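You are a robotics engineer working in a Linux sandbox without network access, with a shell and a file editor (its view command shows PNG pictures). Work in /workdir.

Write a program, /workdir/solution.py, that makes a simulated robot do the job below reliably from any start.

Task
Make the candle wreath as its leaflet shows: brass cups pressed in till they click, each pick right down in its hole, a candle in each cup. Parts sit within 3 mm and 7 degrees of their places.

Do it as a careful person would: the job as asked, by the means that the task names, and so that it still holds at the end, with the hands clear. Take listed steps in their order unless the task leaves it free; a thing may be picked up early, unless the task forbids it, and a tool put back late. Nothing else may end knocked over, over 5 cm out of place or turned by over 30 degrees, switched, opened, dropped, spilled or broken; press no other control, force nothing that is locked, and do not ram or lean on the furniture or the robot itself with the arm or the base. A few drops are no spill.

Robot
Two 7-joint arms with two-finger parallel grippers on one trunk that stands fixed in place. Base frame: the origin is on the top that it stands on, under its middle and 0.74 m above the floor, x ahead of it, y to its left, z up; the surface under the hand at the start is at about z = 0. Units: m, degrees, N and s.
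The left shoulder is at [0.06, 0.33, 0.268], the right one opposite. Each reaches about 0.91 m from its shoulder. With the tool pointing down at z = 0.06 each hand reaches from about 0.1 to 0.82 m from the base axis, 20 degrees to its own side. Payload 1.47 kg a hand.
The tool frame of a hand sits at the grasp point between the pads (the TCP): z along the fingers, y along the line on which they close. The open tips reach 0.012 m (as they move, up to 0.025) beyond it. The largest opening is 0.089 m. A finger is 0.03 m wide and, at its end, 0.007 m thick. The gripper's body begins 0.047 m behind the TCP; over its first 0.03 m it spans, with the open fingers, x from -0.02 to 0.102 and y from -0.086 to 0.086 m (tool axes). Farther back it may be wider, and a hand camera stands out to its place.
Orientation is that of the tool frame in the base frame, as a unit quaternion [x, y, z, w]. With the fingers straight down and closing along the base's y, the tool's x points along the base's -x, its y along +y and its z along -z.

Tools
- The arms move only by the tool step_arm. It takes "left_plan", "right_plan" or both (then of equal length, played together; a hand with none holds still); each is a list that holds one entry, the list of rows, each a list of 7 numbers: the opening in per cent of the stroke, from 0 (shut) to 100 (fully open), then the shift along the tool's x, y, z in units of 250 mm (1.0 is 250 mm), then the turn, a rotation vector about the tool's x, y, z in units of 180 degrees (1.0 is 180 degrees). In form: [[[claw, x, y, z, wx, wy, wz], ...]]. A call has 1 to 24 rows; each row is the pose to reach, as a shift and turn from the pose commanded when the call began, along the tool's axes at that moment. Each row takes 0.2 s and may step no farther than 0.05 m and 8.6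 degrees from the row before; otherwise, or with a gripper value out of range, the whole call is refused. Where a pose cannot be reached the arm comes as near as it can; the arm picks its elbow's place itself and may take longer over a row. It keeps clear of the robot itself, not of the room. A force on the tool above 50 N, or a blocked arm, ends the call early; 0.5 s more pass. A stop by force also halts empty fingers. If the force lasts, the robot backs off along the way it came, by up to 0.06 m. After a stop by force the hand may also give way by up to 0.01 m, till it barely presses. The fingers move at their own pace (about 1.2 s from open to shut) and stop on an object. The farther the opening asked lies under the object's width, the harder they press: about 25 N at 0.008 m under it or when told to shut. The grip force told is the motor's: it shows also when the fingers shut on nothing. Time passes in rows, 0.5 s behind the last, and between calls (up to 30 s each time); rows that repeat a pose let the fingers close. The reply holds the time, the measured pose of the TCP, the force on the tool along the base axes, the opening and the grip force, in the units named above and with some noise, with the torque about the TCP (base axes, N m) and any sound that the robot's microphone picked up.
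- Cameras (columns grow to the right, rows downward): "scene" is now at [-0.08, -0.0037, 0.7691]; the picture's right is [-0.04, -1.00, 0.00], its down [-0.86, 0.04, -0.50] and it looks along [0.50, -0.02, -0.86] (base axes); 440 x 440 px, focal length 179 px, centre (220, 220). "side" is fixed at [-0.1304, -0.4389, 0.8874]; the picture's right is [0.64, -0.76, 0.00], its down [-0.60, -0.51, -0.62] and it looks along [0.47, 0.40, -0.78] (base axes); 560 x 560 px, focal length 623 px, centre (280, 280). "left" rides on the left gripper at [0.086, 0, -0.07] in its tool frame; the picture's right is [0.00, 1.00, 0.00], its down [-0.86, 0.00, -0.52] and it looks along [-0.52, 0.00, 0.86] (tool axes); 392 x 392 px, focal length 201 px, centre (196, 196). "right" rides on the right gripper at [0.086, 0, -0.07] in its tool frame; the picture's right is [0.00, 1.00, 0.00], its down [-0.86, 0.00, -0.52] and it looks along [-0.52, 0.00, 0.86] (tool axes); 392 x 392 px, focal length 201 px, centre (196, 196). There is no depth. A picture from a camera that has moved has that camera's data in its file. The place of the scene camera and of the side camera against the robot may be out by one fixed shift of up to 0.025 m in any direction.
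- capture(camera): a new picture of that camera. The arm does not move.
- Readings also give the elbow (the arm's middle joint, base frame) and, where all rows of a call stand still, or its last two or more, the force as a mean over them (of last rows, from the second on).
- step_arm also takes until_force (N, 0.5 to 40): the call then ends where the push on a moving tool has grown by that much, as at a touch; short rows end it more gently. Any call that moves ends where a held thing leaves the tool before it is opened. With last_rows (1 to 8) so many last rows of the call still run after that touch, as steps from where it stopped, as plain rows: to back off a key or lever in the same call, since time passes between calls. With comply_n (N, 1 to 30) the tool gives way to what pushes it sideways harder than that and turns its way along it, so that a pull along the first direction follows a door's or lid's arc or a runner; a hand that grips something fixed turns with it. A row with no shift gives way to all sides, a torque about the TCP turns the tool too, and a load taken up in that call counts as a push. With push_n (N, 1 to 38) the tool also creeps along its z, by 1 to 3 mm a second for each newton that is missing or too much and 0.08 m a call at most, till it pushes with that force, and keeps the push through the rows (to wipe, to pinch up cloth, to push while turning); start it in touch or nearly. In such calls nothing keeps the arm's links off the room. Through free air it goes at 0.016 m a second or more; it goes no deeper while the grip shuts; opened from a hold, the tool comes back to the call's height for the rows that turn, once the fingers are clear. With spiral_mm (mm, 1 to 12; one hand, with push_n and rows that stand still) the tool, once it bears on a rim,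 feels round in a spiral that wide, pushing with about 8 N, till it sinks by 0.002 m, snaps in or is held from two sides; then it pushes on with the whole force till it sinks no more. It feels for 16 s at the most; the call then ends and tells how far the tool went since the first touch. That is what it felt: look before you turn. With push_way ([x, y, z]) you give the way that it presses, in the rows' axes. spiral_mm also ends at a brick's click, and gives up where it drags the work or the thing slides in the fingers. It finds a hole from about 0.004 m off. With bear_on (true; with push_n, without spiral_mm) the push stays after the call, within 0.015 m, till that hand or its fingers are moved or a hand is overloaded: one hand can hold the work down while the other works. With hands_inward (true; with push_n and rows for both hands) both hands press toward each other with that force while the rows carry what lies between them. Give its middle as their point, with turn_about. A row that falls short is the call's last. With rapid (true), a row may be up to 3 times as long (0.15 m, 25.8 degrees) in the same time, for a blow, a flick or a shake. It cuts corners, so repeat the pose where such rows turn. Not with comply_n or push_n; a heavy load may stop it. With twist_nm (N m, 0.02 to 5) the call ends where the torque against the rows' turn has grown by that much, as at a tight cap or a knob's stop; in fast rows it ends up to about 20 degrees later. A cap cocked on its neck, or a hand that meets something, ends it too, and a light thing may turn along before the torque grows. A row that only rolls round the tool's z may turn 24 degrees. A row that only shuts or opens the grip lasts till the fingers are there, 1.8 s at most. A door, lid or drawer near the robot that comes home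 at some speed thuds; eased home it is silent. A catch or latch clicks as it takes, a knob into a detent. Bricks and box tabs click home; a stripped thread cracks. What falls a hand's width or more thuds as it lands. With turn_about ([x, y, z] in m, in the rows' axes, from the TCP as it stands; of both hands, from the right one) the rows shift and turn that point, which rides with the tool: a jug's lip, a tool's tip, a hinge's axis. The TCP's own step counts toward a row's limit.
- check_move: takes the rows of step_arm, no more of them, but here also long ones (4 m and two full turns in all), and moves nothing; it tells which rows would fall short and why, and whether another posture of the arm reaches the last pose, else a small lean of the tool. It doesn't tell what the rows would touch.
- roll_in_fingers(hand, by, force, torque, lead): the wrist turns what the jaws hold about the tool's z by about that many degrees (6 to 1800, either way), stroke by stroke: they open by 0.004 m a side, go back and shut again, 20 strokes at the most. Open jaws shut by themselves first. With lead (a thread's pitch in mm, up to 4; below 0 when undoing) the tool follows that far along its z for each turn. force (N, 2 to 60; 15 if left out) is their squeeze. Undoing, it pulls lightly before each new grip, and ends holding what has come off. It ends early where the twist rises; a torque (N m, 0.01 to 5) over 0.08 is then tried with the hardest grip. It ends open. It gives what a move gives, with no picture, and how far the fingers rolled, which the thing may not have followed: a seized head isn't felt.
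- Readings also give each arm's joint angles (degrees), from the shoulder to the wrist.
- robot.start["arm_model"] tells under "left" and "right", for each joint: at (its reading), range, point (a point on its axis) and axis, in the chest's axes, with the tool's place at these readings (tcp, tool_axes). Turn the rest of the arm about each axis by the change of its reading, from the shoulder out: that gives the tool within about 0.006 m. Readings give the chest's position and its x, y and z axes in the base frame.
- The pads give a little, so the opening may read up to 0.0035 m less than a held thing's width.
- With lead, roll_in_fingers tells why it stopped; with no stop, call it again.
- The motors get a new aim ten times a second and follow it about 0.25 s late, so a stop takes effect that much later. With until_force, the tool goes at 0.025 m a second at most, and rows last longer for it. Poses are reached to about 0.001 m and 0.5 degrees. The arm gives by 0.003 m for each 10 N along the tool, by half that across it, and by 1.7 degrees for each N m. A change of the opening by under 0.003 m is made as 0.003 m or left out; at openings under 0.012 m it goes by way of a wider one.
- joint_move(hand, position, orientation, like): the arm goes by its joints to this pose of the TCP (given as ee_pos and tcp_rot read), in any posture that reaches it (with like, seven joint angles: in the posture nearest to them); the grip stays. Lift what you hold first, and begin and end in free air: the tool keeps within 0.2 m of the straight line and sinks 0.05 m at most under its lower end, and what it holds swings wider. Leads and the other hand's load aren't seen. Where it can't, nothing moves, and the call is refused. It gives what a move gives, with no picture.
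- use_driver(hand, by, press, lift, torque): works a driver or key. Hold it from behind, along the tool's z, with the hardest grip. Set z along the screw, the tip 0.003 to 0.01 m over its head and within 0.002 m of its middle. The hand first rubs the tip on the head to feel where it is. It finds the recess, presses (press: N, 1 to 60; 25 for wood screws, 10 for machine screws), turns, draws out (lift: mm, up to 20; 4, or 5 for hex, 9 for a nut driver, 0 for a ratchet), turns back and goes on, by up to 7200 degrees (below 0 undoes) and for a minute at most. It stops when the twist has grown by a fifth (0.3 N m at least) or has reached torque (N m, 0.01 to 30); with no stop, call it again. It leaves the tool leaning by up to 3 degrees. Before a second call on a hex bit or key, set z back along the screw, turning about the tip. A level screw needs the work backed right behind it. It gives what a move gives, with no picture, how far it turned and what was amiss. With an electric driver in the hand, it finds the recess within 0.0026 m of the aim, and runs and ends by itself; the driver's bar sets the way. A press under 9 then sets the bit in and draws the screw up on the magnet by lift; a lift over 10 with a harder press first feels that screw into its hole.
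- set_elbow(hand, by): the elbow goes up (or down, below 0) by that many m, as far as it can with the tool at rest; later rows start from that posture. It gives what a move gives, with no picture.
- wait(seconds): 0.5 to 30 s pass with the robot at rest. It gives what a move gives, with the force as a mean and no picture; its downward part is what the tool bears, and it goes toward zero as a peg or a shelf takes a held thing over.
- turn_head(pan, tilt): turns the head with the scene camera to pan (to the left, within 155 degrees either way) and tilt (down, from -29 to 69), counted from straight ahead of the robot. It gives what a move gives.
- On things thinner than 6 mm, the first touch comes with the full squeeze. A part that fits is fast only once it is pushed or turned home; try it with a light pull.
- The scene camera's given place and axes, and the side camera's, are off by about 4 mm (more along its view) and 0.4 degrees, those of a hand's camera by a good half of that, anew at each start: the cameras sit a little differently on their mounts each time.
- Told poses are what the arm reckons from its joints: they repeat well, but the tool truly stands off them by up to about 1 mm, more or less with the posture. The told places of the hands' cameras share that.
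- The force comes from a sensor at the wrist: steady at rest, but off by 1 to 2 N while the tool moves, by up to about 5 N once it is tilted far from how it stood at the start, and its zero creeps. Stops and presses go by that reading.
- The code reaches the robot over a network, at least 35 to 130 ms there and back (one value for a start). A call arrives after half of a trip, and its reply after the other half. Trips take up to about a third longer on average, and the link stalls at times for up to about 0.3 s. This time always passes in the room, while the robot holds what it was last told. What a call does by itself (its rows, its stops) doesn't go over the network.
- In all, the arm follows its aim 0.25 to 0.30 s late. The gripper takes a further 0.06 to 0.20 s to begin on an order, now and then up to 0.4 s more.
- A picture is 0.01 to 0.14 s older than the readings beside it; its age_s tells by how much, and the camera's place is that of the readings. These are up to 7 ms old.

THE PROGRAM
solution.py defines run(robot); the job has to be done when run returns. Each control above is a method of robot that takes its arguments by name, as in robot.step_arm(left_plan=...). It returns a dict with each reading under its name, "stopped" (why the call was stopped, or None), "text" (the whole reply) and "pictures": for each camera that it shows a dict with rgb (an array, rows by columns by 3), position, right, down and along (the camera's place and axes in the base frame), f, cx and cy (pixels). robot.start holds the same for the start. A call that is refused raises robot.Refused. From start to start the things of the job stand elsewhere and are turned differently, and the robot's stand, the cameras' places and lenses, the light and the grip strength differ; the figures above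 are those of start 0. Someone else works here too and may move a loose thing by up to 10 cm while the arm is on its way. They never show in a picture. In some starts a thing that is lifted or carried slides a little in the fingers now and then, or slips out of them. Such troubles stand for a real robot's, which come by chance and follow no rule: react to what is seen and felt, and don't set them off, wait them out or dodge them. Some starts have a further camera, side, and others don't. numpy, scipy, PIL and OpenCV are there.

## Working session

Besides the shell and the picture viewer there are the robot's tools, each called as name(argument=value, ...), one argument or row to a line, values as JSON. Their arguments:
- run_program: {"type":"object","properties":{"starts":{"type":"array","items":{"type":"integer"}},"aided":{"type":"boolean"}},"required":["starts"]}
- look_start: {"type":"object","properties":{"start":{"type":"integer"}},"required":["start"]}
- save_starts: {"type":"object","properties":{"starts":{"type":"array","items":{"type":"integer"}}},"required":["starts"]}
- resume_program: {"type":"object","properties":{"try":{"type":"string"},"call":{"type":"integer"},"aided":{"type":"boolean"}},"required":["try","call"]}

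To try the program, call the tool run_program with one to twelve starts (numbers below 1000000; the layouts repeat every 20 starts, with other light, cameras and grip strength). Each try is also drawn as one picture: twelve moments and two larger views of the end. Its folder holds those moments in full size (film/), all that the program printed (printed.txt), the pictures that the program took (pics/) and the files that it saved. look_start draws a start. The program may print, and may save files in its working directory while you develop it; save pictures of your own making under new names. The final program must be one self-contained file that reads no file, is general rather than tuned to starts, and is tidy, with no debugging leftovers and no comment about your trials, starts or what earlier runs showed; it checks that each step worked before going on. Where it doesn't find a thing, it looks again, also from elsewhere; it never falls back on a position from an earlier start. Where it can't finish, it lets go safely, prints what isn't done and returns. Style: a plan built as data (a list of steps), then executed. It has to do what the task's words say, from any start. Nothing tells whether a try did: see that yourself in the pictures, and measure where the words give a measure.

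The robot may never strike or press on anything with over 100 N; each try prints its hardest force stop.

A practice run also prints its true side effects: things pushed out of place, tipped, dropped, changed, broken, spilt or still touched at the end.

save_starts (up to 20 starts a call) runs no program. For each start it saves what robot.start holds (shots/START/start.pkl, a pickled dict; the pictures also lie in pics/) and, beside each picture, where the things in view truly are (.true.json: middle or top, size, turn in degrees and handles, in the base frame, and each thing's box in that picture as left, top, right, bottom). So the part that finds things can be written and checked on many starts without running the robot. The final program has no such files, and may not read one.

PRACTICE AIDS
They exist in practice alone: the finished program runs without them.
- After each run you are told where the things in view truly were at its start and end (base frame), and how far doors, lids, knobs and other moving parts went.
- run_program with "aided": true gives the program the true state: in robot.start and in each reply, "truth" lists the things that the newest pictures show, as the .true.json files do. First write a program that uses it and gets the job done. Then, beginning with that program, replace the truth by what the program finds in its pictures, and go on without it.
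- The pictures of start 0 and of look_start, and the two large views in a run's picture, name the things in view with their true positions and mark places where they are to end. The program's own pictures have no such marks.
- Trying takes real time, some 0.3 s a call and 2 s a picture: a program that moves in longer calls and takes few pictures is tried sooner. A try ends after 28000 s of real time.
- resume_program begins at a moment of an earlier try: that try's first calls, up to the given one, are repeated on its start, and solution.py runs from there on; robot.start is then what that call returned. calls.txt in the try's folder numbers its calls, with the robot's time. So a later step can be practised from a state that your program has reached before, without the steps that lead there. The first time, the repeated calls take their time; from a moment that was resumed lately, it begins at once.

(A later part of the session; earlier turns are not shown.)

```bash
cd /workdir; cat src/f_plan.py src/e_hand.py
```

```text
# ---------------------------------------------------------------------------------- planning

Grasp = namedtuple("Grasp", "tool width opening cost")
HOVER = 0.075  # how far the hand stands back before it takes or seats a part
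MAX_LEAN, MAX_SKEW = 58, 42  # of the tool from plumb, and from the axis of a part to be seated
# Free places on the table, on the ring's left, where a part can be laid to be taken anew.
SPOTS = [(0.0, 0.49), (0.08, 0.49), (-0.08, 0.49), (0.24, 0.38), (0.2, 0.47), (-0.22, 0.14)]


class Planner:
    """Finds poses and ways that keep an arm clear of the scene and of the other arm."""

    def __init__(self, scene, arms):
        self.scene, self.arms = scene, arms
        self.failed = []  # tool poses in which a grasp went wrong

    def room(self, arm, balls, without=()):
        """The least clearance of the balls, over their last but one axis."""
        other = self.arms[1 - self.arms.index(arm)]
        tool, links = other.balls(other.joints)
        theirs = np.vstack([links, placed(np.vstack([HAND_BALLS, (0, 0, -0.02, 0.07)]), tool)])
        gaps = self.scene.clearance(balls, without)
        large = balls[..., 3] > 0
        apart = norm(balls[large][:, None, :3] - theirs[:, :3]) - theirs[:, 3] - balls[large][:, 3:]
        gaps[large] = np.minimum(gaps[large], apart.min(-1))
        return gaps.min(-1)

    def posture_room(self, arm, joints, opening, without=(), load=None):
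        """The clearance of the whole arm, with the points of its load, in each of these postures."""
        hand = np.vstack([HAND_BALLS, finger_balls(opening)])
        if load is not None:
            hand = np.vstack([hand, np.column_stack([load, np.zeros(len(load))])])
        balls = [np.vstack([links, placed(hand, tool)]) for tool, links in map(arm.balls, joints)]
        return self.room(arm, np.array(balls), without)

    def reaches(self, arm, poses, opening, margin, without=()):
        joints = []
        for pose in poses:
            joints.append(arm.solve(pose))
            if joints[-1] is None or np.abs(joints[-1] - joints[0]).max() > 1:
                return False
        return self.posture_room(arm, joints, opening, without).min() > margin

    def route(self, arm, goal):
        """The lowest clear way to the goal, or else the least tight one, as (pose, joints) pairs."""
        load = arm.tool.into(arm.part.points[::3]) if arm.part else None
        top, home, ways = max(arm.tool.p[2], goal.p[2]), self.home(arm), [[]]
        for height in (top, top + 0.03, top + 0.07, top + 0.14):
            over = [pose.shifted(UP * (height - pose.p[2])) for pose in (arm.tool, goal)]
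            ways += [over[:1], over[1:], over]
        back = arm.tool.shifted(-arm.tool.z * 0.04)
        ways += [[over[0], home], [home], [over[0], home, over[1]], [back], [back, home], [home, over[1]]]
        least, best = -0.005, None
        for way in ways:
            way = [pose for pose in way if min(norm(pose.p - arm.tool.p), norm(pose.p - goal.p)) > 0.004]
            joints = [arm.joints] + [arm.solve(pose) for pose in [*way, goal]]
            if any(angles is None for angles in joints):
                continue
            legs = [np.linspace(a, b, 3 + int(np.abs(b - a).max() / 0.05)) for a, b in zip(joints, joints[1:])]
            rooms = [self.posture_room(arm, leg, arm.opening, load=load) for leg in legs]
            stops, tightest = list(zip([*way, goal], joints[1:])), np.concatenate(rooms)[1:].min()
            if all(room.min() > min(0.015, room[0] - 0.002, room[-1] - 0.002) for room in rooms) \
                    and all(room[-1] > 0.01 for room in rooms[:-1]):
                return stops
            if tightest > least:
                least, best = tightest, stops
        if not best:
            raise Setback(f"no clear way for the {arm.name} arm")
        return best

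    def home(self, arm):
        bench = self.scene.bench
        return bench @ Pose((0, arm.side * 0.38, 0.27), turn("z", arm.side * 180) @ DOWN)

    def viewpoint(self, arm, target, distance, yaw):
        """A pose, no nearer than the distance, in which the camera is aimed at the target."""
        axes = turn("z", yaw) @ DOWN
        for extra in (0, 0.03, 0.07, 0.12):
            pose = Pose(target - axes @ (CAMERA + SIGHT * (distance + extra)), axes)
            if self.reaches(arm, [pose], STROKE, 0.02):
                return pose
        return None

    def viewpoints(self, arm, target, distance, count=3):
        """Poses, if any, that show the target from well separated sides, as the wrist passes them."""
        options = []
        for yaw in range(0, 360, 24):
            pose = self.viewpoint(arm, target, distance, yaw)
            if pose:
                eye = pose.out(CAMERA)
                way = (target - eye) / norm(target - eye)
                hidden = self.scene.cast(eye, way[None], self.scene.parts)[1][0] < norm(target - eye) - 0.01
                options.append((pose, way, hidden + 4 * norm(target - eye)))
        if len(options) < count:
            return []
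        best = max(itertools.combinations(options, count), key=lambda group: min(
            norm(a[1] - b[1]) for a, b in itertools.combinations(group, 2)) - sum(o[2] for o in group) / 3)
        poses = sorted((option[0] for option in best), key=lambda pose: arm.solve(pose)[6])
        return poses[::-1] if arm.joints[6] > 0 else poses

    def grasps(self, arm, part, to_seat, without=()):
        """Clear grasps of the part, best first: to seat it, or to lay it down in its handiest way."""
        kind, axis, without = part.kind, part.pose.z, [part, *without]
        manners = [(4 * n + 250 * (grip.depths[0] - depth) + 600 * max(FIRM - depth, 0) + abs(slide) / 0.008 + tight,
                    grip, depth, slide, 0.004 if tight else 0.008)
                   for n, grip in enumerate(kind.grips) for depth in grip.depths for tight in (0, 1.5)
                   for slide in (0, -0.005, 0.005, -0.009, 0.009) if not to_seat or n == 0 and depth >= FIRM]
        frames, options = [aimed(np.degrees(np.arctan2(axis[1], axis[0])), 90 - angle_between(axis, UP))], []
        if kind in BALL_PICKS and not to_seat:
            frames.append(np.eye(3))  # a ball can be held with its stem any way round
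        skews = range(-MAX_SKEW, MAX_SKEW + 1, 6) if to_seat else range(-174, 181, 6)
        for frame, skew, roll in itertools.product(frames, skews, range(0, 360, 12)):
            axes = frame @ twist(UP * np.radians(roll)) @ twist((0, np.radians(skew), 0)) @ DOWN
            lean, skew = angle_between(-axes[:, 2], UP), angle_between(-axes[:, 2], axis)
            if lean < MAX_LEAN + 0.5:
                cost = skew / 15 if to_seat else ((skew + kind.rests[0] - 90) / 40) ** 2
                cost += (lean / 40) ** 2 + 3 * abs(axes[2, 1]) + 3 * abs(axes[:, 1] @ axis)
                cost += 0.05 * np.abs(axes[:, 0] - arm.tool.R[:, 0]).sum()
                cost += 3 * sum(norm(pose.p - part.centre) < 0.04 and abs(pose.R[:, 1] @ axes[:, 1]) > 0.93
                                and pose.z @ axes[:, 2] > 0.97 for pose in self.failed)
                options += [(cost + extra, axes, *manner) for extra, *manner in manners]
        options.sort(key=lambda option: option[0])
        judged = set()
        for start in range(0, len(options), 200):
            batch = [self.grasp_from(part, *option) for option in options[start:start + 200]
                     if id(option[1]) not in judged]
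            for grasp in self.clear_grasps(arm, part, batch, without):
                if id(grasp.tool.R) not in judged:
                    judged.add(id(grasp.tool.R))
                    way = [grasp.tool.shifted(-grasp.tool.z * back) for back in (0, HOVER / 2, HOVER)]
                    if self.reaches(arm, [*way, grasp.tool.shifted(UP * HOVER)], grasp.opening, 0.001, without):
                        yield grasp

    @staticmethod
    def grasp_from(part, cost, axes, grip, depth, slide, play):
        centre = part.pose.out(UP * grip.height) + axes @ (slide, 0, depth - fingertip(grip.width))
        return Grasp(Pose(centre, axes), grip.width, grip.width + 2 * play, cost)

    def clear_grasps(self, arm, part, grasps, without):
        """Those of the grasps in which the hand touches nothing but the place it means to hold."""
        points, fingers = part.points, {}
        for size in {grasp[1:3] for grasp in grasps}:
            fingers[size] = np.vstack([finger_balls(opening) for opening in size])

        def pinches(grasp):
            x, y, z = grasp.tool.into(points).T
            return np.any((abs(x) < 0.0175) & (abs(y) > grasp.width / 2 + 0.0005) & (z < fingertip(grasp.width) + 0.002))

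        grasps = [grasp for grasp in grasps if not pinches(grasp)]
        if not grasps:
            return []
        gaps = self.scene.clearance(np.array([placed(fingers[g[1:3]], g.tool) for g in grasps]), without).min(-1)
        grasps = [grasp for grasp, gap in zip(grasps, gaps) if gap > (grasp.opening - grasp.width) / 4 - 0.0005]
        if not grasps:
            return []
        body = np.array([placed(HAND_BALLS, grasp.tool) for grasp in grasps])
        gaps = np.minimum(self.room(arm, body, without), (part.distance(body[..., :3]) - body[..., 3]).min(-1))
        return itertools.compress(grasps, gaps > 0.002)

    def putting(self, arm, part, hold, target, width):
        """The tool's pose that puts the part, held like this, in the target pose, or None."""
        poses = [target @ Pose((0, 0, 0), turn("z", roll)) @ hold.inverse() for roll in np.arange(0, 360, 7.5)]
        poses = [pose for pose in poses if angle_between(-pose.z, UP) < MAX_LEAN + 0.5]
        if not poses:
            return None
        hand = np.vstack([HAND_BALLS, finger_balls(width), finger_balls(width + 0.009)])
        rooms = self.room(arm, np.array([placed(hand, pose) for pose in poses]), [part])
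        costs = [-min(room, 0.008) / 0.002 + 3 * abs(pose.R[2, 1]) + 0.1 * norm(pose.R[:, 0] - arm.tool.R[:, 0])
                 for pose, room in zip(poses, rooms)]
        for n in np.argsort(costs):
            way = [poses[n].shifted(way * HOVER) for way in (0 * UP, UP, -poses[n].z)]
            if rooms[n] > 0.001 and self.reaches(arm, way, width + 0.009, 0.001, [part]):
                return poses[n]
        return None

    def laying(self, arm, part, hold, width):
        """The tool's pose that lays the part on the free table, well placed to be taken anew, or None."""
        others = [other.centre for other in self.scene.parts if other is not part]
        elevations = [*part.kind.rests, 40, 0, 65, -25, -50, -75]
        for elevation, (x, y) in itertools.product(elevations, SPOTS):
            spot, options = self.scene.bench.out((x, arm.side * y, 0)), []
            if any(norm((centre - spot)[:2]) < 0.062 for centre in others):
                continue
            for azimuth in range(0, 360, 30 if elevation < 90 else 360):
                lying = Part(part.kind, Pose(spot, aimed(azimuth, elevation)))
                lying.pose.p += (spot - lying.centre) * (1, 1, 0) - UP * lying.points[:, 2].min()
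                tool = self.putting(arm, part, hold, lying.pose, width)
                again = tool and next(self.grasps(arm, lying, elevation >= 0, [part]), None)
                if again:
                    options.append((again.cost + (angle_between(-tool.z, UP) / 50) ** 2, tool))
            if options:
                return min(options, key=lambda option: option[0])[1]
        return None

    def grasp_to_seat(self, arm, part, seat):
        for grasp in itertools.islice(self.grasps(arm, part, True), 12):
            if self.putting(arm, part, grasp.tool.inverse() @ part.pose, seat, grasp.width):
                return grasp
        return None

    def grasp_to_lay(self, arm, part):
        for grasp in itertools.islice(self.grasps(arm, part, False), 6):
            if self.laying(arm, part, grasp.tool.inverse() @ part.pose, grasp.width):
                return grasp
        return None


# ---------------------------------------------------------------------------------- the arms

STROKE = 0.0888
CAMERA, SIGHT = np.array([0.086, 0, -0.07]), np.array([-0.518, 0, 0.855])  # in the tool's frame
# A finger from its tip back: (how far back the section ends, its thickness).
FINGER = [(0.019, 0.007), (0.036, 0.013), (0.05, 0.025), (0.075, 0.05)]


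def fingertip(opening):
    """How far the fingertips reach past the TCP; they swing on an arc."""
    return np.sqrt(0.055 ** 2 - (opening / 2 - 0.0089) ** 2) - 0.03


def finger_corners(opening, margin=0.0):
    """Two corners of each box that the fingers are made of, in the tool's frame."""
    tip, starts = fingertip(opening), [0] + [end for end, _ in FINGER]
    return [((-0.015 - margin, side * (opening / 2 - margin / 2), tip - end),
             (0.015 + margin, side * (opening / 2 + thickness + margin), tip - start + margin))
            for side in (1, -1) for start, (end, thickness) in zip(starts, FINGER)]


def hand_boxes(tool, opening):
    """What the hand hides from its own camera."""
    corners = finger_corners(opening, 0.001) + [((-0.03, -0.1, -0.08), (0.024, 0.1, -0.042))]
    return [Box(tool, low, high) for low, high in corners]


def finger_balls(opening):
    """Points on the fingers, as balls (x, y, z, radius) in the tool's frame."""
    backs = [(0, 0), (0, 0.007), (0.009, 0), (0.009, 0.007), (0.019, 0), (0.019, 0.013),
             (0.028, 0.013), (0.036, 0), (0.036, 0.022), (0.048, 0.03)]
    return np.array([(x, side * (opening / 2 + out), fingertip(opening) - back, 0)
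                     for side in (1, -1) for back, out in backs for x in (-0.015, -0.005, 0.005, 0.015)])


# The gripper's body, its camera and the wrist, each with a few millimetres to spare.
HAND_BALLS = np.array(
    [(0, y, -0.066, 0.027) for y in (-0.062, -0.031, 0, 0.031, 0.062)]
    + [(0.088, 0, -0.078, 0.036), (0.062, 0, -0.115, 0.032), (-0.048, 0, -0.125, 0.04),
       (0, 0.025, -0.105, 0.045), (0, -0.025, -0.105, 0.045)]
    + [(0, 0, z, 0.056) for z in (-0.15, -0.19, -0.23, -0.27)])


def placed(balls, pose):
    return np.column_stack([pose.out(balls[:, :3]), balls[:, 3]])


class Setback(Exception):
    """Something didn't go as planned; the step is tried anew."""


class Arm:
    """One arm: its kinematics, its moves and its camera."""

    def __init__(self, robot, name):
        self.robot, self.name, self.side = robot, name, 1 if name == "left" else -1
        model, chest = robot.start["arm_model"][name], np.array(robot.start["chest position"])
        self.zero, self.limits = np.radians(model["at"]), np.radians(model["range"])
        self.points, self.axes = chest + model["point"], np.array(model["axis"])
        self.axes /= norm(self.axes)[:, None]
        self.end = Pose(chest + model["tcp"], Rotation.from_matrix(np.transpose(model["tool_axes"])).as_matrix())
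        self.camera_error, self.white = np.zeros(6), 200.0
        self.part = self.hold = None  # the held part, and its pose in the tool's frame
        self.heard = ""  # the last sound
        self.read(robot.start)
        self.aim, self.jaws = self.tool, STROKE

    def chain(self, joints):
        """The tool's pose at these joint angles, and each joint's place and axis."""
        link, points, axes = Pose((0, 0, 0)), [], []
        for point, axis, angle in zip(self.points, self.axes, joints - self.zero):
            points.append(link.out(point))
            axes.append(link.R @ axis)
            rotation = twist(axis * angle)
            link = link @ Pose(point - rotation @ point, rotation)
        return link @ self.end, np.array(points), np.array(axes)

    def solve(self, pose):
        """Joint angles with the elbow up that reach the pose well within all limits, or None."""
        wrist = pose.out((0, 0, -0.27)) - self.points[0]
        bearing, yaw = np.arctan2(wrist[1], wrist[0]), np.arctan2(-pose.R[0, 1], pose.R[1, 1])
        roll = self.side * (yaw - bearing) % (2 * np.pi) - np.pi
        joints = np.array([-self.side * bearing, 0, 0, 2.1, 0, 1.1, roll])
        for _ in range(40):
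            tool, points, axes = self.chain(joints)
            error = np.concatenate([pose.p - tool.p, cv2.Rodrigues(pose.R @ tool.R.T)[0][:, 0]])
            if norm(error) < 3e-4:
                inside = np.all((joints > self.limits[:, 0] + 0.12) & (joints < self.limits[:, 1] - 0.12))
                return joints if inside and joints[5] > 0.4 and joints[3] > 0.5 else None
            slopes = np.vstack([np.cross(axes, tool.p - points).T, axes.T])
            slopes[:, 2] = 0
            change = slopes.T @ np.linalg.solve(slopes @ slopes.T + 1e-5 * np.eye(6), error)
            joints = joints + change * min(1, 0.4 / np.abs(change).max())
        return None

    def balls(self, joints):
        """The tool's pose at these joint angles, and balls that enclose the arm's links."""
        tool, points, axes = self.chain(joints)
        back = axes[4] * np.sign(axes[4] @ (points[3] - points[4]))
        links = [(*points[2], 0.08), (*points[3], 0.12), (*points[4], 0.1)]
        links += [(*(points[4] + back * length), 0.07) for length in (0.08, 0.16, 0.24, 0.32)]
        return tool, np.array(links)

    def read(self, reply):
        def reading(key):
            return reply[f"{self.name}_{key}"]

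        self.tool = Pose(reading("ee_pos"), Rotation.from_quat(reading("tcp_rot")).as_matrix())
        self.joints, self.opening = np.radians(reading("joint angles")), reading("opening")
        self.heard = str(reply.get("heard") or self.heard)
        if self.part:
            self.part.pose = self.tool @ self.hold
            if self.opening < self.width - 0.006:
                raise Setback(f"the {self.part.kind.name} left the fingers")
        return reply["stopped"] if "stopped" in reply else None

    def take(self, part):
        self.part, self.hold, self.width = part, self.tool.inverse() @ part.pose, self.opening
        part.state = "held"

    def jump(self, pose, joints):
        """Go to the pose by the joints, in hops that are short enough to be taken directly."""
        hops = np.linspace(self.joints, joints, 2 + int(np.abs(joints - self.joints).max() / 2.1))
        for stop, like in [*((self.chain(hop)[0], hop) for hop in hops[1:-1]), (pose, joints)]:
            reply = self.robot.joint_move(
                hand=self.name, position=stop.p.tolist(), like=np.degrees(like).tolist(),
                orientation=Rotation.from_matrix(stop.R).as_quat().tolist())
            self.aim = stop
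            if self.finish(reply) or norm(self.tool.p - stop.p) > 0.005:
                raise Setback(f"the {self.name} arm was stopped on its way")

    def line(self, pose, step=0.012, force=None):
        """Go straight to the pose, or till the push has grown by the force. True if it stopped."""
        shift = self.aim.into(pose.p)
        rotation = Rotation.from_matrix(self.aim.R.T @ pose.R).as_rotvec()
        count = int(np.clip(np.ceil(max(norm(shift) / step, norm(rotation) / 0.08)), 1, 24))
        options = {"until_force": force} if force else {}
        reply = self.play([(shift * n / count, rotation * n / count) for n in range(1, count + 1)], **options)
        self.aim = pose
        return self.finish(reply)

    def wiggle(self, force):
        """Push straight down with this force, while the tool goes twice round a small level circle."""
        circle = [turn("z", angle) @ (0.0013, 0, 0) for angle in np.linspace(0, 720, 15)]
        moves = [(shift @ self.aim.R, np.zeros(3)) for shift in [*circle, 0 * UP, 0 * UP]]
        self.finish(self.play(moves, push_n=force, push_way=(-UP @ self.aim.R).tolist()))
        self.aim = self.aim.shifted(UP * (self.tool.p - self.aim.p))

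    def play(self, moves, **options):
        rows = [[100 * self.jaws / STROKE, *(shift / 0.25), *(rotation / np.pi)] for shift, rotation in moves]
        return self.robot.step_arm(**{f"{self.name}_plan": [np.array(rows).tolist()]}, **options)

    def finish(self, reply):
        try:
            return bool(self.read(reply))
        finally:
            if reply["stopped"]:
                self.aim = self.tool

    def set_jaws(self, opening):
        if abs(opening - self.jaws) > 0.001:
            self.jaws = opening
            self.line(self.aim)

    def let_go(self, opening):
        self.part.state, self.part = "loose", None
        self.set_jaws(opening)

    def look(self):
        picture = self.robot.capture(camera=self.name)["pictures"][self.name]
        return View(picture, self.camera_error, self.white, hand_boxes(self.tool, self.opening))
```

```bash
cd /workdir; cat src/g_job.py
```

```text
# ---------------------------------------------------------------------------------- the job

# Where the camera on the ring's left is aimed to see the ring, as (x, y, distance, yaw) ...
RING_VIEWS = [(0, 0.03, 0.23, 270), (0.02, 0, 0.23, 180), (0, -0.04, 0.29, 100), (-0.02, 0, 0.23, 35)]
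# ... and to see the rest of that half of the table.
LOOKOUTS = [(0, 0.27, 0.3, 90), (0, 0.36, 0.3, 270), (0, 0.05, 0.3, 180), (-0.16, 0.12, 0.32, 150),
            (0.12, 0.42, 0.32, 30), (-0.12, 0.5, 0.32, 180), (0, 0.1, 0.27, 270), (0.02, 0.1, 0.27, 40),
            (0, 0.25, 0.27, 180), (-0.25, 0.2, 0.36, 180), (0.2, 0.3, 0.34, 60)]
# Where a part is set down, one after the other, to feel for its hole.
PECKS = sorted((0.0034 * np.array([a + b / 2, 0.866 * b, 0]) for a in range(-2, 3) for b in range(-2, 3)
                if abs(a + b) < 3), key=lambda peck: (round(norm(peck) / 0.0034), np.arctan2(*peck[:2])))
TRIES = 12  # for each step


class Job:
    def __init__(self, robot):
        self.robot, self.arms = robot, [Arm(robot, "left"), Arm(robot, "right")]
        self.scene = self.planner = None
        self.done = {}  # the part of each finished step
        self.in_work = None  # the part that is being dealt with, till that has gone well
        self.troubles = []  # where the parts lay that setbacks came with

    # Moving

    def travel(self, arm, goal):
        if norm(arm.tool.p - goal.p) > 0.008 or np.abs(arm.tool.R - goal.R).max() > 0.1:
            for pose, joints in self.planner.route(arm, goal):
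                arm.jump(pose, joints)

    def park(self, arm):
        self.travel(arm, self.planner.home(arm))

    def arm_for(self, point):
        """The arm on this point's side, with the other one out of its way."""
        arm, other = self.arms if self.scene.bench.into(point)[1] > 0 else self.arms[::-1]
        self.park(other)
        return arm

    def look_at(self, arm, x, y, distance, yaw):
        target = self.scene.bench.out((x, arm.side * y, 0.03))
        for change in (0, 20, -20, 45, -45):
            pose = self.planner.viewpoint(arm, target, distance, arm.side * (yaw + change))
            if pose:
                self.travel(arm, pose)
                return arm.look()
        return None

    def ring_views(self, arm, extra):
        views = [self.look_at(arm, x, y, distance + extra, yaw) for x, y, distance, yaw in RING_VIEWS]
        return [view for view in views if view]

    # Finding the ring and the parts

    def pictures_of_table(self):
        """The first pictures, and then new ones with the hands and the head turned about."""
        yield self.robot.start["pictures"].values()
        for angle in (35, -70):
            for arm in self.arms:
                arm.line(Pose(arm.aim.p + UP * 0.03, turn("z", arm.side * angle) @ arm.aim.R), force=10)
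            if "head pan, tilt" in self.robot.start:
                self.robot.turn_head(pan=np.sign(angle) * 20.0, tilt=60.0)
            yield [self.robot.capture(camera=name)["pictures"][name] for name in self.robot.start["pictures"]]

    def find_bench(self):
        for pictures in self.pictures_of_table():
            found = [find_ring(View(picture), (0.4, 0), 0.35, range(-45, 46, 5)) for picture in pictures]
            score, bench = max(found, key=lambda sighting: sighting[0])
            if score > 0.4:
                return bench
        raise Setback("the ring isn't to be seen")

    def survey(self):
        self.scene = Scene(self.find_bench())
        self.planner = Planner(self.scene, self.arms)
        self.scene.parts = self.racked_parts()  # to keep clear of, till the racks have been seen
        for arm in self.arms:
            self.park(arm)
        rings = []
        for arm in self.arms:
            views, result = [], None
            for extra in (0, 0.04):
                if not result:
                    views += self.ring_views(arm, extra)
                    result = calibrate(views, self.scene.ring)
            if not result:
                raise Setback(f"the {arm.name} camera can't make out the ring's marks")
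            arm.camera_error, arm.white, ring = result
            rings.append(ring)
            self.park(arm)
        yaw = np.mean([ring.yaw for ring in rings])
        self.scene = self.planner.scene = Scene(Pose(np.mean([ring.p for ring in rings], 0), turn("z", yaw)))
        self.scene.parts = self.racked_parts()
        views = {}
        for arm in self.arms:
            views[arm] = [view for lookout in LOOKOUTS[:2] if (view := self.look_at(arm, *lookout))]
            self.park(arm)
        self.scene.parts = [part for part in self.scene.parts if self.shows(part, sum(views.values(), []))]
        for arm in self.arms[::-1]:
            self.take_stock(views[arm], [])
        self.search(self.scene.bench.p)

    def racked_parts(self):
        return [Part(kind, Pose(self.scene.bench.out((x, side * y, z))), "racked")
                for side in (1, -1) for kind, (x, y, z) in RACK]

    def shows(self, part, views):
        """Whether the part stands in its pose in the near views that have a say."""
        near = [view for view in views if norm(view.camera.p - part.centre) < 0.45]
        matches = [match(part.kind, part.pose, [Patch(view, self.scene, part)]) for view in near]
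        scores = [quality.score for quality in matches if quality.seen > 0.4]
        return bool(scores) and np.mean(scores) > 0.55

    def missing(self):
        return [kind for kind in KINDS if sum(part.kind is kind for part in self.scene.parts)
                < sum(step.kind is kind for step in PLAN)]

    def search(self, near):
        """Look over the table, the nearest places first, till no part is missing."""
        lookouts = sorted(itertools.product(self.arms, LOOKOUTS), key=lambda pair: norm(
            self.scene.bench.out((pair[1][0], pair[0].side * pair[1][1], 0)) - near))
        examined = []
        for arm, lookout in lookouts:
            if self.missing():
                self.park(self.arms[1 - self.arms.index(arm)])
                arm.set_jaws(STROKE)
                view = self.look_at(arm, *lookout)
                self.take_stock([view] if view else [], examined)

    def take_stock(self, views, examined):
        """Look closely at whatever in these views has the colour of a missing part."""
        for view in views:
            patch = Patch(view, self.scene) if self.missing() else None
            for colour in {kind.colour for kind in self.missing()}:
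                for point in blobs(patch, colour, self.scene):
                    kinds = [kind for kind in self.missing() if kind.colour == colour]
                    known = [part.centre for part in self.scene.parts if part.kind.colour == colour]
                    if kinds and all(norm((point - other)[:2]) > 0.025 for other in examined + known):
                        examined.append(point)
                        self.examine(point, kinds)

    def examine(self, point, kinds):
        """Look at a point from three sides, and add the part of these kinds that lies there, if any."""
        arm = self.arm_for(point)
        arm.set_jaws(STROKE)
        views = []
        for pose in self.planner.viewpoints(arm, point, 0.25 if CANDLE in kinds else 0.175):
            self.travel(arm, pose)
            views.append(arm.look())
        if not views:
            return None
        fits = [(kind, *fit_loose(kind, point, views, self.scene)) for kind in kinds]
        kind, pose, quality, _ = max(fits, key=lambda result: result[3])
        NOTE("examine", kind, pose, quality, views, point)
        if quality.score < 0.6 or quality.seen < 0.5:
            return None
        part = Part(kind, pose)
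        sockets = [other.pose for other in self.racked_parts()] + [self.scene.seat(step) for step in PLAN]
        upright = Pose(part.centre - UP * kind.pieces[0].height)
        if any(norm(socket.p - upright.p) < 0.006 for socket in sockets) \
                and (kind in BALL_PICKS or angle_between(pose.z, UP) < 15):
            part.state, part.pose = "racked", upright
        elif kind is CANDLE:
            part.state = "loose" if quality.score > 0.9 else "unsure"
        elif kind is not CUP:
            stem = match(kind, pose, [Patch(view, self.scene, part) for view in views], "wood")
            NOTE("stem", stem)
            part.state = "loose" if stem.score > 0.6 and stem.seen > 0.4 else "unsure"
        self.scene.parts.append(part)
        return part

    # Handling a part

    def pick_up(self, arm, part, grasp):
        """Look at the part once more from just before the grasp, take it and lift it."""
        hold = grasp.tool.inverse() @ part.pose
        self.travel(arm, grasp.tool.shifted(-grasp.tool.z * HOVER))
        arm.set_jaws(grasp.opening)
        patches = [Patch(arm.look(), self.scene, part)]
        spreads = ((0.0015, 0.0015, 0), (0, 0, 0)) if part.state == "racked" else ((0.001, 0.001, 0.0004), (1, 1, 1))
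        pose = fit(part.kind, part.pose, patches, *spreads)
        quality = match(part.kind, pose, patches)
        NOTE("pick", part, pose, quality, patches[0].view)
        self.planner.failed.append(grasp.tool)
        if quality.score < 0.5 and quality.seen > 0.3 or norm(pose.p - part.pose.p) > 0.004:
            raise Setback(f"the {part.kind.name} isn't where it was")
        if quality.score > 0.6:
            part.pose = pose
        tool = Pose(part.pose.p - grasp.tool.R @ hold.p, grasp.tool.R)
        arm.line(tool.shifted(-tool.z * 0.045))
        if arm.line(tool, 0.004, force=5):
            raise Setback(f"the fingers met something on their way to the {part.kind.name}")
        arm.set_jaws(0)
        NOTE("grip", arm, part)
        if not -0.005 < arm.opening - grasp.width < 0.003:
            raise Setback(f"the fingers didn't close on the {part.kind.name}")
        self.planner.failed.pop()
        lift = 0.085 if part.state == "racked" else 0.06
        arm.take(part)
        arm.hold.p[1] -= (arm.hold.out(UP * part.kind.pieces[0].height))[1] * 0.8  # the jaws centre it
        arm.line(arm.aim.shifted(UP * lift), 0.008)

    def look_in_hand(self, arm, view):
        """Bring the held part's pose in the hand up to date."""
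        part, across = arm.part, arm.tool.R[:, 1]
        axes = np.column_stack([np.cross(across, UP), across, UP])
        patches = [Patch(view, self.scene, part)]
        sight = view.camera.p - part.centre
        slide = 0.004 if angle_between(sight / norm(sight), UP) > 28 else 0  # it doesn't show from above
        pose = fit(part.kind, part.pose, patches, (0.0005, 0.0004, slide), (1, 2, 0), axes)
        quality = match(part.kind, pose, patches)
        NOTE("hand", arm, part, pose, quality, view)
        if quality.score > 0.5 and quality.seen > 0.2:
            part.pose, arm.hold = pose, arm.tool.inverse() @ pose

    def lay_down(self, arm):
        """Lay the held part on the free table, and see how it came to lie."""
        part = arm.part
        tool = self.planner.laying(arm, part, arm.hold, arm.width)
        if not tool:
            raise Setback(f"there is no place to lay the {part.kind.name}")
        self.travel(arm, tool.shifted(UP * 0.05))
        if not arm.line(tool.shifted(UP * 0.012), 0.004, force=4):
            arm.line(tool.shifted(UP * -0.008), 0.001, force=2.5)
        NOTE("lay", arm, part, tool)
        arm.let_go(arm.width + 0.012)
        arm.line(arm.aim.shifted(-tool.z * HOVER), 0.008)
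        self.scene.parts.remove(part)
        return self.examine(part.centre, [part.kind])

    def move_ring(self, ring):
        self.scene.ring = ring
        for step, part in self.done.items():
            part.pose = self.scene.seat(step)

    def follow_ring(self, view, hole):
        """Bring the ring's pose up to date, as it may have crept. True if the view shows it."""
        seated = {step.hole: part for step, part in self.done.items() if step.kind is not CANDLE}
        ring = refit_ring(view, self.scene, seated, hole)
        NOTE("seat", hole, ring)
        if ring:
            self.move_ring(ring)
        return bool(ring)

    def find_ring_anew(self, arm, hole):
        """Look for the ring round its last place. Gives the views that were taken."""
        last, views = self.scene.ring, self.ring_views(arm, 0.04)
        sightings = [find_ring(view, last.p, 0.12, last.yaw + np.arange(-40, 41, 4)) for view in views]
        for ring in [last] + [ring for _, ring in sorted(sightings, key=lambda sighting: -sighting[0])]:
            self.move_ring(ring)
            if sum(self.follow_ring(view, hole) for view in views) > len(views) / 2:
                return views
        self.move_ring(last)
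        raise Setback("the ring isn't to be seen")

    def line_up(self, arm, step):
        """Bring the held part over its hole, and see how both stand. Gives the tool's pose that seats it."""
        for _ in range(3):
            expected = self.scene.seat(step)
            tool = self.planner.putting(arm, arm.part, arm.hold, expected, arm.width)
            if not tool:
                raise Setback(f"there is no room to seat the {step.kind.name}")
            self.travel(arm, tool.shifted(UP * (HOVER + 0.01)))
            view = arm.look()
            self.look_in_hand(arm, view)
            if not self.follow_ring(view, step.hole):
                self.find_ring_anew(arm, step.hole)
            seat = self.scene.seat(step)
            if norm(seat.p - expected.p) < 0.005:
                upright = Rotation.align_vectors([UP], [arm.part.pose.z])[0].as_matrix() @ arm.tool.R
                tool = Pose(seat.p - upright @ arm.hold.p, upright)
                self.travel(arm, tool.shifted(UP * (HOVER + 0.01)))
                return tool
        raise Setback("the ring doesn't stay in its place")

    def feel_in(self, arm, tool):
        """Lower the held part. Where it meets the rim, wiggle it lightly, and firmly for as long as it
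        sinks; else try beside. True once it is in."""
        def height():
            return (arm.tool.p - tool.p)[2]

        sink, rims = arm.part.kind.sink, []
        for peck in PECKS:
            if not arm.line(tool.shifted(peck + UP * (max(rims + [sink]) + 0.005)), force=6):
                arm.line(tool.shifted(peck - UP * 0.008), 0.0013, force=5)
            NOTE("touch", arm, tool)
            if height() > sink + 0.015:
                return False
            level = max(height(), rims[-1] if rims else sink)
            rims.append(height())
            for force in (3.5, 7, 7):
                if height() < 0.3 * sink or force > 5 and height() > level - 0.0015:
                    break
                level = height() if force > 5 else level
                arm.wiggle(force)
                NOTE("wiggle", arm, tool)
            if height() < 0.65 * sink or height() < rims[-1] - 0.65 * sink:
                return True
            if height() < rims[0] - 0.004:
                return False  # it gives way in the fingers
            arm.line(arm.aim.shifted(UP * (max(rims + [sink]) + 0.005 - height())))
        return False

    def insert(self, arm, step):
        """Put the held part in its hole, press a cup till it clicks, and let go."""
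        part, arm.heard = arm.part, ""
        tool = self.line_up(arm, step)
        if not self.feel_in(arm, tool):
            raise Setback(f"the {part.kind.name} didn't find its hole")
        for force in (18, 30):
            if "pop" in arm.heard or step.kind is CUP and "snap" not in arm.heard:
                arm.line(arm.aim.shifted(UP * -0.016), 0.001, force=force)
                NOTE("press", arm, tool)
        arm.let_go(arm.width + 0.009)
        part.pose = self.scene.seat(step)
        arm.line(arm.aim.shifted(-tool.z * HOVER), 0.008)

    def is_seated(self, arm, part):
        if part.kind is CUP and "snap" in arm.heard:
            return True
        patches = [Patch(arm.look(), self.scene, part)]
        pose = fit(part.kind, part.pose, patches, (0.0005, 0.0005, 0.005))
        quality = match(part.kind, pose, patches)
        NOTE("check", part, pose, quality, patches[0].view)
        return quality.score > 0.6 and (part.kind is CANDLE or abs(pose.p[2] - part.pose.p[2]) < 0.005)

    def blockers(self, part):
        """The neighbours that hem the part in, the nearest first."""
        gaps = {other: other.distance(part.centre) for other in self.scene.parts
                if other is not part and (other.kind is not CUP or other.state != "placed")}
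        near = sorted((other for other in gaps if gaps[other] < 0.08), key=gaps.get)
        if near and next(self.planner.grasps(self.arm_for(part.centre), part, False, near), None):
            yield from near

    def lay_aside(self, part):
        """Lay the part on the free table; where it is hemmed in, lay a neighbour there instead."""
        for other in itertools.chain([part], self.blockers(part)):
            arm = self.arm_for(other.centre)
            grasp = self.planner.grasp_to_lay(arm, other)
            if grasp:
                self.done = {step: seated for step, seated in self.done.items() if seated is not other}
                self.in_work = other
                self.pick_up(arm, other, grasp)
                laid = self.lay_down(arm)
                self.in_work = other if not laid else None if other is part else part
                return
        raise Setback(f"there is no way to take the {part.kind.name}")

    # Carrying out the plan

    def clear_hands(self):
        """After a setback: draw the hands back, and lay down what they still hold."""
        for arm in self.arms:
            if arm.part and arm.opening < arm.width - 0.006:
                arm.part.state, arm.part = "fallen", None
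            if not arm.part and arm.jaws == 0:
                arm.set_jaws(arm.opening + 0.009)
            if arm.tool.p[2] < 0.13:
                arm.line(arm.aim.shifted((UP if arm.part else -arm.tool.z) * 0.06), 0.008, force=10)
            if arm.part:
                self.lay_down(arm)

    def recover(self):
        """Free the hands, and find the part again that was last dealt with."""
        self.clear_hands()
        part = self.in_work
        if part in self.scene.parts:
            self.scene.parts.remove(part)
            if part.state != "fallen":
                self.examine(part.centre, [part.kind])
        self.search(part.centre)
        self.in_work = None

    def next_part(self, step):
        """Any part that has strayed onto the board, and else the handiest one for this step."""
        def setbacks(part):
            return sum(norm(part.centre - point) < 0.02 for point in self.troubles)

        for part in self.scene.parts:
            on_board = np.all(np.abs(self.scene.bench.into(part.centre)[:2]) < (0.165, 0.39))
            if on_board and part.state in ("loose", "unsure") and setbacks(part) < 3:
                return part
        free = [part for part in self.scene.parts if part.kind is step.kind and part.state != "placed"]
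        return min(free, key=lambda part: setbacks(part) // 2 + norm(part.centre - self.scene.seat(step).p),
                   default=None)

    def attempt(self, step):
        """Bring a part home, or else into a pose from which that can be done."""
        if self.in_work:
            self.recover()
        if not self.next_part(step):
            self.search(self.scene.bench.p)
        NOTE("attempt")
        self.in_work = part = self.next_part(step)
        if not part:
            raise Setback(f"no {step.kind.name} is in sight")
        self.troubles.append(part.centre)
        seat, ready = self.scene.seat(step), part.kind is step.kind and part.state != "unsure"
        if ready and part.kind is not CUP and part.state == "racked" and norm(part.pose.p - seat.p) < 0.005:
            self.tick_off(step, part)
        elif ready and (grasp := self.planner.grasp_to_seat(arm := self.arm_for(part.centre), part, seat)):
            self.pick_up(arm, part, grasp)
            self.insert(arm, step)
            if not self.is_seated(arm, part):
                raise Setback(f"the {part.kind.name} doesn't sit right")
            self.tick_off(step, part)
        else:
            self.lay_aside(part)
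        self.troubles.pop()

    def tick_off(self, step, part):
        part.state, part.pose = "placed", self.scene.seat(step)
        self.done[step], self.in_work = part, None

    def execute(self, plan):
        """Work at the first open step of the plan, till none is left that can be done."""
        tries = Counter()
        while steps := [step for step in plan if step not in self.done and tries[step] < TRIES
                        and (step.kind is not CANDLE or Step(CUP, step.hole) in self.done)]:
            tries[steps[0]] += 1
            NOTE("step", steps[0])
            self.guarded(self.attempt, steps[0])

    def inspect(self):
        """Look the wreath over, and open each step again whose part isn't in its place."""
        arm = self.arm_for(self.scene.bench.out((0, 0.1, 0)))
        arm.set_jaws(STROKE)
        views = self.find_ring_anew(arm, 4)
        for step, part in list(self.done.items()):
            NOTE("inspect", step, part, views)
            if step.kind is not CUP and not self.shows(part, views):
                self.scene.parts.remove(self.done.pop(step))

    def set_down(self, arm):
        """Lower whatever the arm still holds till it touches, and let it go there."""
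        if arm.part:
            arm.line(arm.aim.shifted(-UP * arm.part.points[:, 2].min()), force=3)
            arm.let_go(arm.width + 0.012)
            arm.line(arm.aim.shifted(-arm.tool.z * HOVER), force=10)

    def stand_clear(self):
        """Leave both hands empty and out of the way, as far as that can be done."""
        self.guarded(self.clear_hands)
        for action, arm in itertools.product((self.set_down, self.park), self.arms):
            self.guarded(action, arm)

    def guarded(self, action, *arguments):
        """Do the action; if it goes wrong in any way, say so. True if it went well."""
        try:
            action(*arguments)
        except Exception as trouble:
            NOTE("trouble", trouble)
            print(f"Setback: {trouble}.")
            return False
        return True


def run(robot):
    job = Job(robot)
    NOTE("start", job)
    if any(job.guarded(job.survey) for _ in range(3)):
        job.execute(PLAN)
        if len(job.done) == len(PLAN) and job.guarded(job.inspect):
            job.execute(PLAN)
        job.stand_clear()
    for step in PLAN:
        if step not in job.done:
            print(f"Not done: the {step.kind.name} at hole {step.hole}.")
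    NOTE("end")
```

```bash
cd /workdir; tail -60 runs/015_start23/log.txt | cut -c1-200; echo ======; tail -40 runs/015_start25/log.txt | cut -c1-200
```

```text
[535 1010] touch at (-0.1 0.4 -1.0) F [0.5, -0.1, 0.5] True
[538 1014] check loose (76.9 78.6 40.7) moved (0.2 -0.2 1.7) 0.87 0.92  TRUE-est (0.0 0.8 -1.7) tilt 0
[538 1014] == step 17 candle 6
[541 1017] pick racked (104.3 278.5 9.0) moved (-0.7 -1.5 0.0) 0.93 0.96  TRUE-est (0.9 0.8 0.0) tilt 0
[544 1022] grip left opening 0.0218 skew 0 lean 0 depth 12.3 F [0.3, -0.4, 0.2]
[547 1027] hand moved (0.1 -0.3 2.2) tilt 0.6 0.98 0.89 op 0.0218  TRUE-est (0.5 1.0 2.5) tilt 1
[547 1027] seat (-0.1 0.1) yaw 0.33
[549 1037] touch at (0.2 -0.4 -2.4) F [0.6, -0.1, 0.5] True
[552 1040] check loose (-80.5 79.0 39.2) moved (-0.2 0.0 0.2) 0.90 0.94  TRUE-est (1.4 0.5 -0.2) tilt 0
[552 1040] == step 18 candle 10
[557 1050] pick racked (105.4 -210.3 9.0) moved (0.4 -0.3 0.0) 0.95 0.95  TRUE-est (-0.8 -0.4 0.0) tilt 0
[560 1056] grip right opening 0.0218 skew 0 lean 0 depth -38.2 F [-0.4, -0.5, -0.1]
[563 1062] DROP candle f 0.69 (55.6 -417.5 177.7)
[564 1064]    ! step_arm None heard thud stopped None
[565 1065] PRINT Setback: dropped on purpose.
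[565 1065] == step 18 candle 10
[576 1081] examine candle (57.6 -416.0 0.6) az-84 el89.8 0.95 0.97  TRUE-est (-1.3 -0.4 -0.6) tilt 0
[579 1089] pick racked (106.4 -280.3 9.0) moved (1.4 -0.3 0.0) 0.93 0.97  TRUE-est (-1.9 -0.4 0.0) tilt 0
[582 1095] grip right opening 0.0218 skew 0 lean 0 depth -10.9 F [-0.7, -1.0, 0.0]
[587 1106] lay (0.3 -489.7 -0.1) az12 el90.0 off -0.1 lean 0 F [-0.2, -0.9, 0.4]
[599 1123] examine candle (-0.9 -489.8 1.5) az78 el89.9 0.96 0.98  TRUE-est (-1.0 0.1 -1.5) tilt 0
[599 1123] == step 18 candle 10
[602 1129] pick loose (57.6 -416.4 0.7) moved (-0.0 -0.3 0.0) 0.96 0.97  TRUE-est (-1.3 -0.2 -0.7) tilt 0
[605 1134] grip right opening 0.0218 skew 0 lean 0 depth 12.0 F [-0.3, -0.5, 0.4]
[609 1144] lay (80.3 -490.6 0.7) az-15 el89.8 off 0.7 lean 0 F [0.0, -0.9, 0.1]
[621 1161] examine candle (80.1 -490.7 1.7) az67 el89.7 0.96 0.98  TRUE-est (-1.0 -0.2 -1.7) tilt 0
[621 1161] == step 18 candle 10
[624 1167] pick loose (-0.4 -490.0 1.5) moved (0.4 -0.2 0.0) 0.98 0.96  TRUE-est (-1.2 0.3 -1.5) tilt 0
[627 1172] grip right opening 0.0218 skew 0 lean 0 depth -10.8 F [-0.4, -0.8, 0.1]
[631 1181] lay (0.2 -490.4 1.6) az150 el89.7 off 1.6 lean 0 F [-0.3, -0.6, 0.5]
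[643 1198] examine candle (-0.0 -490.4 1.5) az75 el89.9 0.96 0.98  TRUE-est (-0.8 0.8 -1.5) tilt 0
[643 1198] == step 18 candle 10
[646 1204] pick loose (-0.4 -490.4 1.5) moved (-0.3 -0.0 0.0) 0.96 0.98  TRUE-est (-0.4 0.6 -1.5) tilt 0
[649 1210] grip right opening 0.0218 skew 0 lean 0 depth 12.3 F [-0.4, -0.7, 0.2]
[653 1219] lay (-0.1 -489.7 1.4) az-142 el89.9 off 1.4 lean 0 F [-0.2, -0.8, 0.3]
[665 1236] examine candle (0.2 -489.3 1.6) az61 el89.9 0.96 0.98  TRUE-est (-1.0 0.7 -1.6) tilt 0
[665 1236] == step 18 candle 10
[668 1242] pick loose (0.2 -489.3 1.6) moved (0.1 -0.0 -0.0) 0.98 0.96  TRUE-est (-0.9 0.7 -1.6) tilt 0
[671 1248] grip right opening 0.0218 skew 0 lean 0 depth -37.9 F [0.2, -0.4, 0.4]
[675 1256] lay (0.3 -490.5 1.7) az160 el89.7 off 1.7 lean 0 F [-0.3, -0.7, 0.6]
[687 1273] examine candle (0.2 -490.4 1.5) az-35 el89.9 0.96 0.98  TRUE-est (-1.1 -0.1 -1.5) tilt 0
[687 1273] == step 18 candle 10
[690 1280] pick loose (-0.1 -490.8 1.5) moved (-0.3 -0.3 0.0) 0.96 0.98  TRUE-est (-0.7 0.1 -1.5) tilt 0
[693 1285] grip right opening 0.0218 skew 0 lean 0 depth -10.7 F [-0.4, -0.5, 0.0]
[697 1294] lay (0.1 -490.2 1.5) az128 el89.9 off 1.5 lean 0 F [-0.2, -0.7, 0.5]
[709 1311] examine candle (0.2 -490.1 1.4) az76 el89.8 0.96 0.98  TRUE-est (-1.0 0.4 -1.4) tilt 0
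[709 1311] == step 18 candle 10
[712 1318] pick loose (0.4 -490.2 1.4) moved (0.2 -0.1 -0.0) 0.98 0.96  TRUE-est (-1.0 0.5 -1.4) tilt 0
[715 1324] grip right opening 0.0218 skew 0 lean 0 depth -37.6 F [-0.2, -0.3, 0.2]
[719 1332] lay (-0.0 -490.0 1.6) az141 el89.9 off 1.6 lean 0 F [-0.5, -0.8, 0.5]
[731 1349] examine candle (-0.2 -489.8 1.4) az53 el89.9 0.96 0.98  TRUE-est (-0.6 0.2 -1.4) tilt 0
[731 1349] == step 19 candle 14
[734 1353] pick loose (79.9 -490.6 1.7) moved (-0.2 0.1 -0.0) 0.97 0.97  TRUE-est (-0.8 -0.4 -1.7) tilt 0
[737 1358] grip right opening 0.0215 skew 0 lean 0 depth -38.1 F [-0.1, -0.7, 0.2]
[740 1363] hand moved (0.1 0.0 4.2) tilt 0.7 0.99 0.91 op 0.0215  TRUE-est (-0.8 -0.4 1.2) tilt 1
[740 1363] seat (1.2 0.1) yaw 0.10
[742 1372] touch at (-0.1 0.5 -1.0) F [-0.4, -0.9, 0.6] True
[745 1376] check loose (78.7 -77.1 40.2) moved (-0.0 -0.1 1.2) 0.90 0.93  TRUE-est (-1.0 -0.6 -1.2) tilt 0
[746 1378] PRINT Not done: the candle at hole 10.
[746 1378] end 19
======
[643 1238] == step 18 candle 10
[646 1244] pick loose (0.4 -490.2 1.2) moved (0.3 -0.1 0.0) 0.98 0.96  TRUE-est (1.0 0.3 -1.2) tilt 0
[649 1250] grip right opening 0.0221 skew 0 lean 0 depth -38.3 F [-0.4, -0.1, -0.5]
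[653 1259] lay (-0.3 -489.8 1.1) az-171 el89.8 off 1.1 lean 0 F [-0.4, 0.3, -0.3]
[665 1276] examine candle (-0.5 -489.7 1.2) az-7 el89.9 0.96 0.98  TRUE-est (0.7 -0.2 -1.2) tilt 0
[665 1276] == step 18 candle 10
[668 1283] pick loose (-0.5 -489.8 1.2) moved (0.1 -0.1 0.0) 0.95 0.99  TRUE-est (0.8 -0.2 -1.2) tilt 0
[671 1289] grip right opening 0.0221 skew 0 lean 0 depth -38.0 F [-0.4, 0.2, -0.2]
[675 1298] lay (0.4 -490.1 1.3) az106 el89.9 off 1.3 lean 0 F [-0.3, 0.1, -0.2]
[687 1315] examine candle (0.4 -490.4 1.3) az47 el89.8 0.96 0.98  TRUE-est (-0.3 0.4 -1.3) tilt 0
[687 1315] == step 18 candle 10
[690 1321] pick loose (0.3 -490.4 1.3) moved (-0.1 -0.0 -0.0) 0.98 0.96  TRUE-est (0.0 0.5 -1.3) tilt 0
[693 1327] grip right opening 0.0221 skew 0 lean 0 depth -10.8 F [-0.6, 0.6, -0.3]
[697 1336] lay (0.8 -490.0 1.3) az175 el89.8 off 1.3 lean 0 F [-0.1, 0.3, -0.1]
[709 1353] examine candle (0.3 -490.2 0.8) az22 el89.9 0.96 0.98  TRUE-est (0.9 0.3 -0.8) tilt 0
[709 1353] == step 18 candle 10
[712 1360] pick loose (0.3 -490.5 0.8) moved (-0.0 -0.4 0.0) 0.95 0.98  TRUE-est (1.0 0.5 -0.8) tilt 0
[715 1366] grip right opening 0.0221 skew 0 lean 0 depth 12.3 F [-0.4, 0.1, -0.7]
[719 1375] lay (-0.2 -490.2 1.2) az90 el89.8 off 1.2 lean 0 F [-0.3, 0.0, -0.6]
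[731 1392] examine candle (-0.8 -489.6 1.1) az-8 el89.7 0.96 0.98  TRUE-est (0.8 -0.2 -1.1) tilt 0
[731 1392] == step 18 candle 10
[734 1399] pick loose (-0.5 -490.0 1.1) moved (0.3 -0.3 -0.0) 0.98 0.97  TRUE-est (0.7 0.1 -1.1) tilt 0
[737 1405] grip right opening 0.0216 skew 0 lean 0 depth 12.2 F [-0.6, -0.1, -0.9]
[741 1414] lay (-0.0 -490.2 1.0) az-152 el89.9 off 1.0 lean 0 F [-0.4, 0.1, -0.7]
[753 1431] examine candle (-0.2 -490.3 1.1) az-4 el89.8 0.96 0.98  TRUE-est (0.4 0.4 -1.1) tilt 0
[753 1431] == step 19 candle 14
[756 1435] pick loose (79.6 -489.3 1.1) moved (-0.2 -0.1 0.0) 0.96 0.98  TRUE-est (0.6 -0.6 -1.1) tilt 0
[759 1440] grip right opening 0.0221 skew 0 lean 0 depth 12.0 F [-0.5, 0.2, -0.5]
[761 1444] DROP candle f 0.08 (96.3 -458.3 120.0)
[763 1446] PRINT Setback: dropped on purpose.
[763 1446] == step 19 candle 14
[776 1464] examine candle (94.7 -458.6 1.0) az88 el89.7 0.96 0.98  TRUE-est (0.6 -0.6 -1.0) tilt 0
[779 1468] pick loose (94.8 -459.0 1.0) moved (0.2 -0.4 -0.0) 0.97 0.97  TRUE-est (0.5 -0.2 -1.0) tilt 0
[782 1473] grip right opening 0.0221 skew 0 lean 0 depth -11.5 F [-0.8, 0.3, -0.6]
[785 1478] hand moved (0.0 0.0 1.5) tilt 0.5 0.97 0.24 op 0.0221  TRUE-est (0.9 0.8 0.6) tilt 1
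[785 1478] seat (-2.3 0.4) yaw 0.24
[787 1488] touch at (0.2 -0.8 -0.5) F [-1.0, -0.1, -0.2] True
[790 1492] check loose (78.6 -78.9 39.9) moved (0.4 -0.4 0.9) 0.89 0.92  TRUE-est (1.0 -0.1 -0.9) tilt 0
[792 1498] PRINT Not done: the candle at hole 10.
[792 1498] end 19
```

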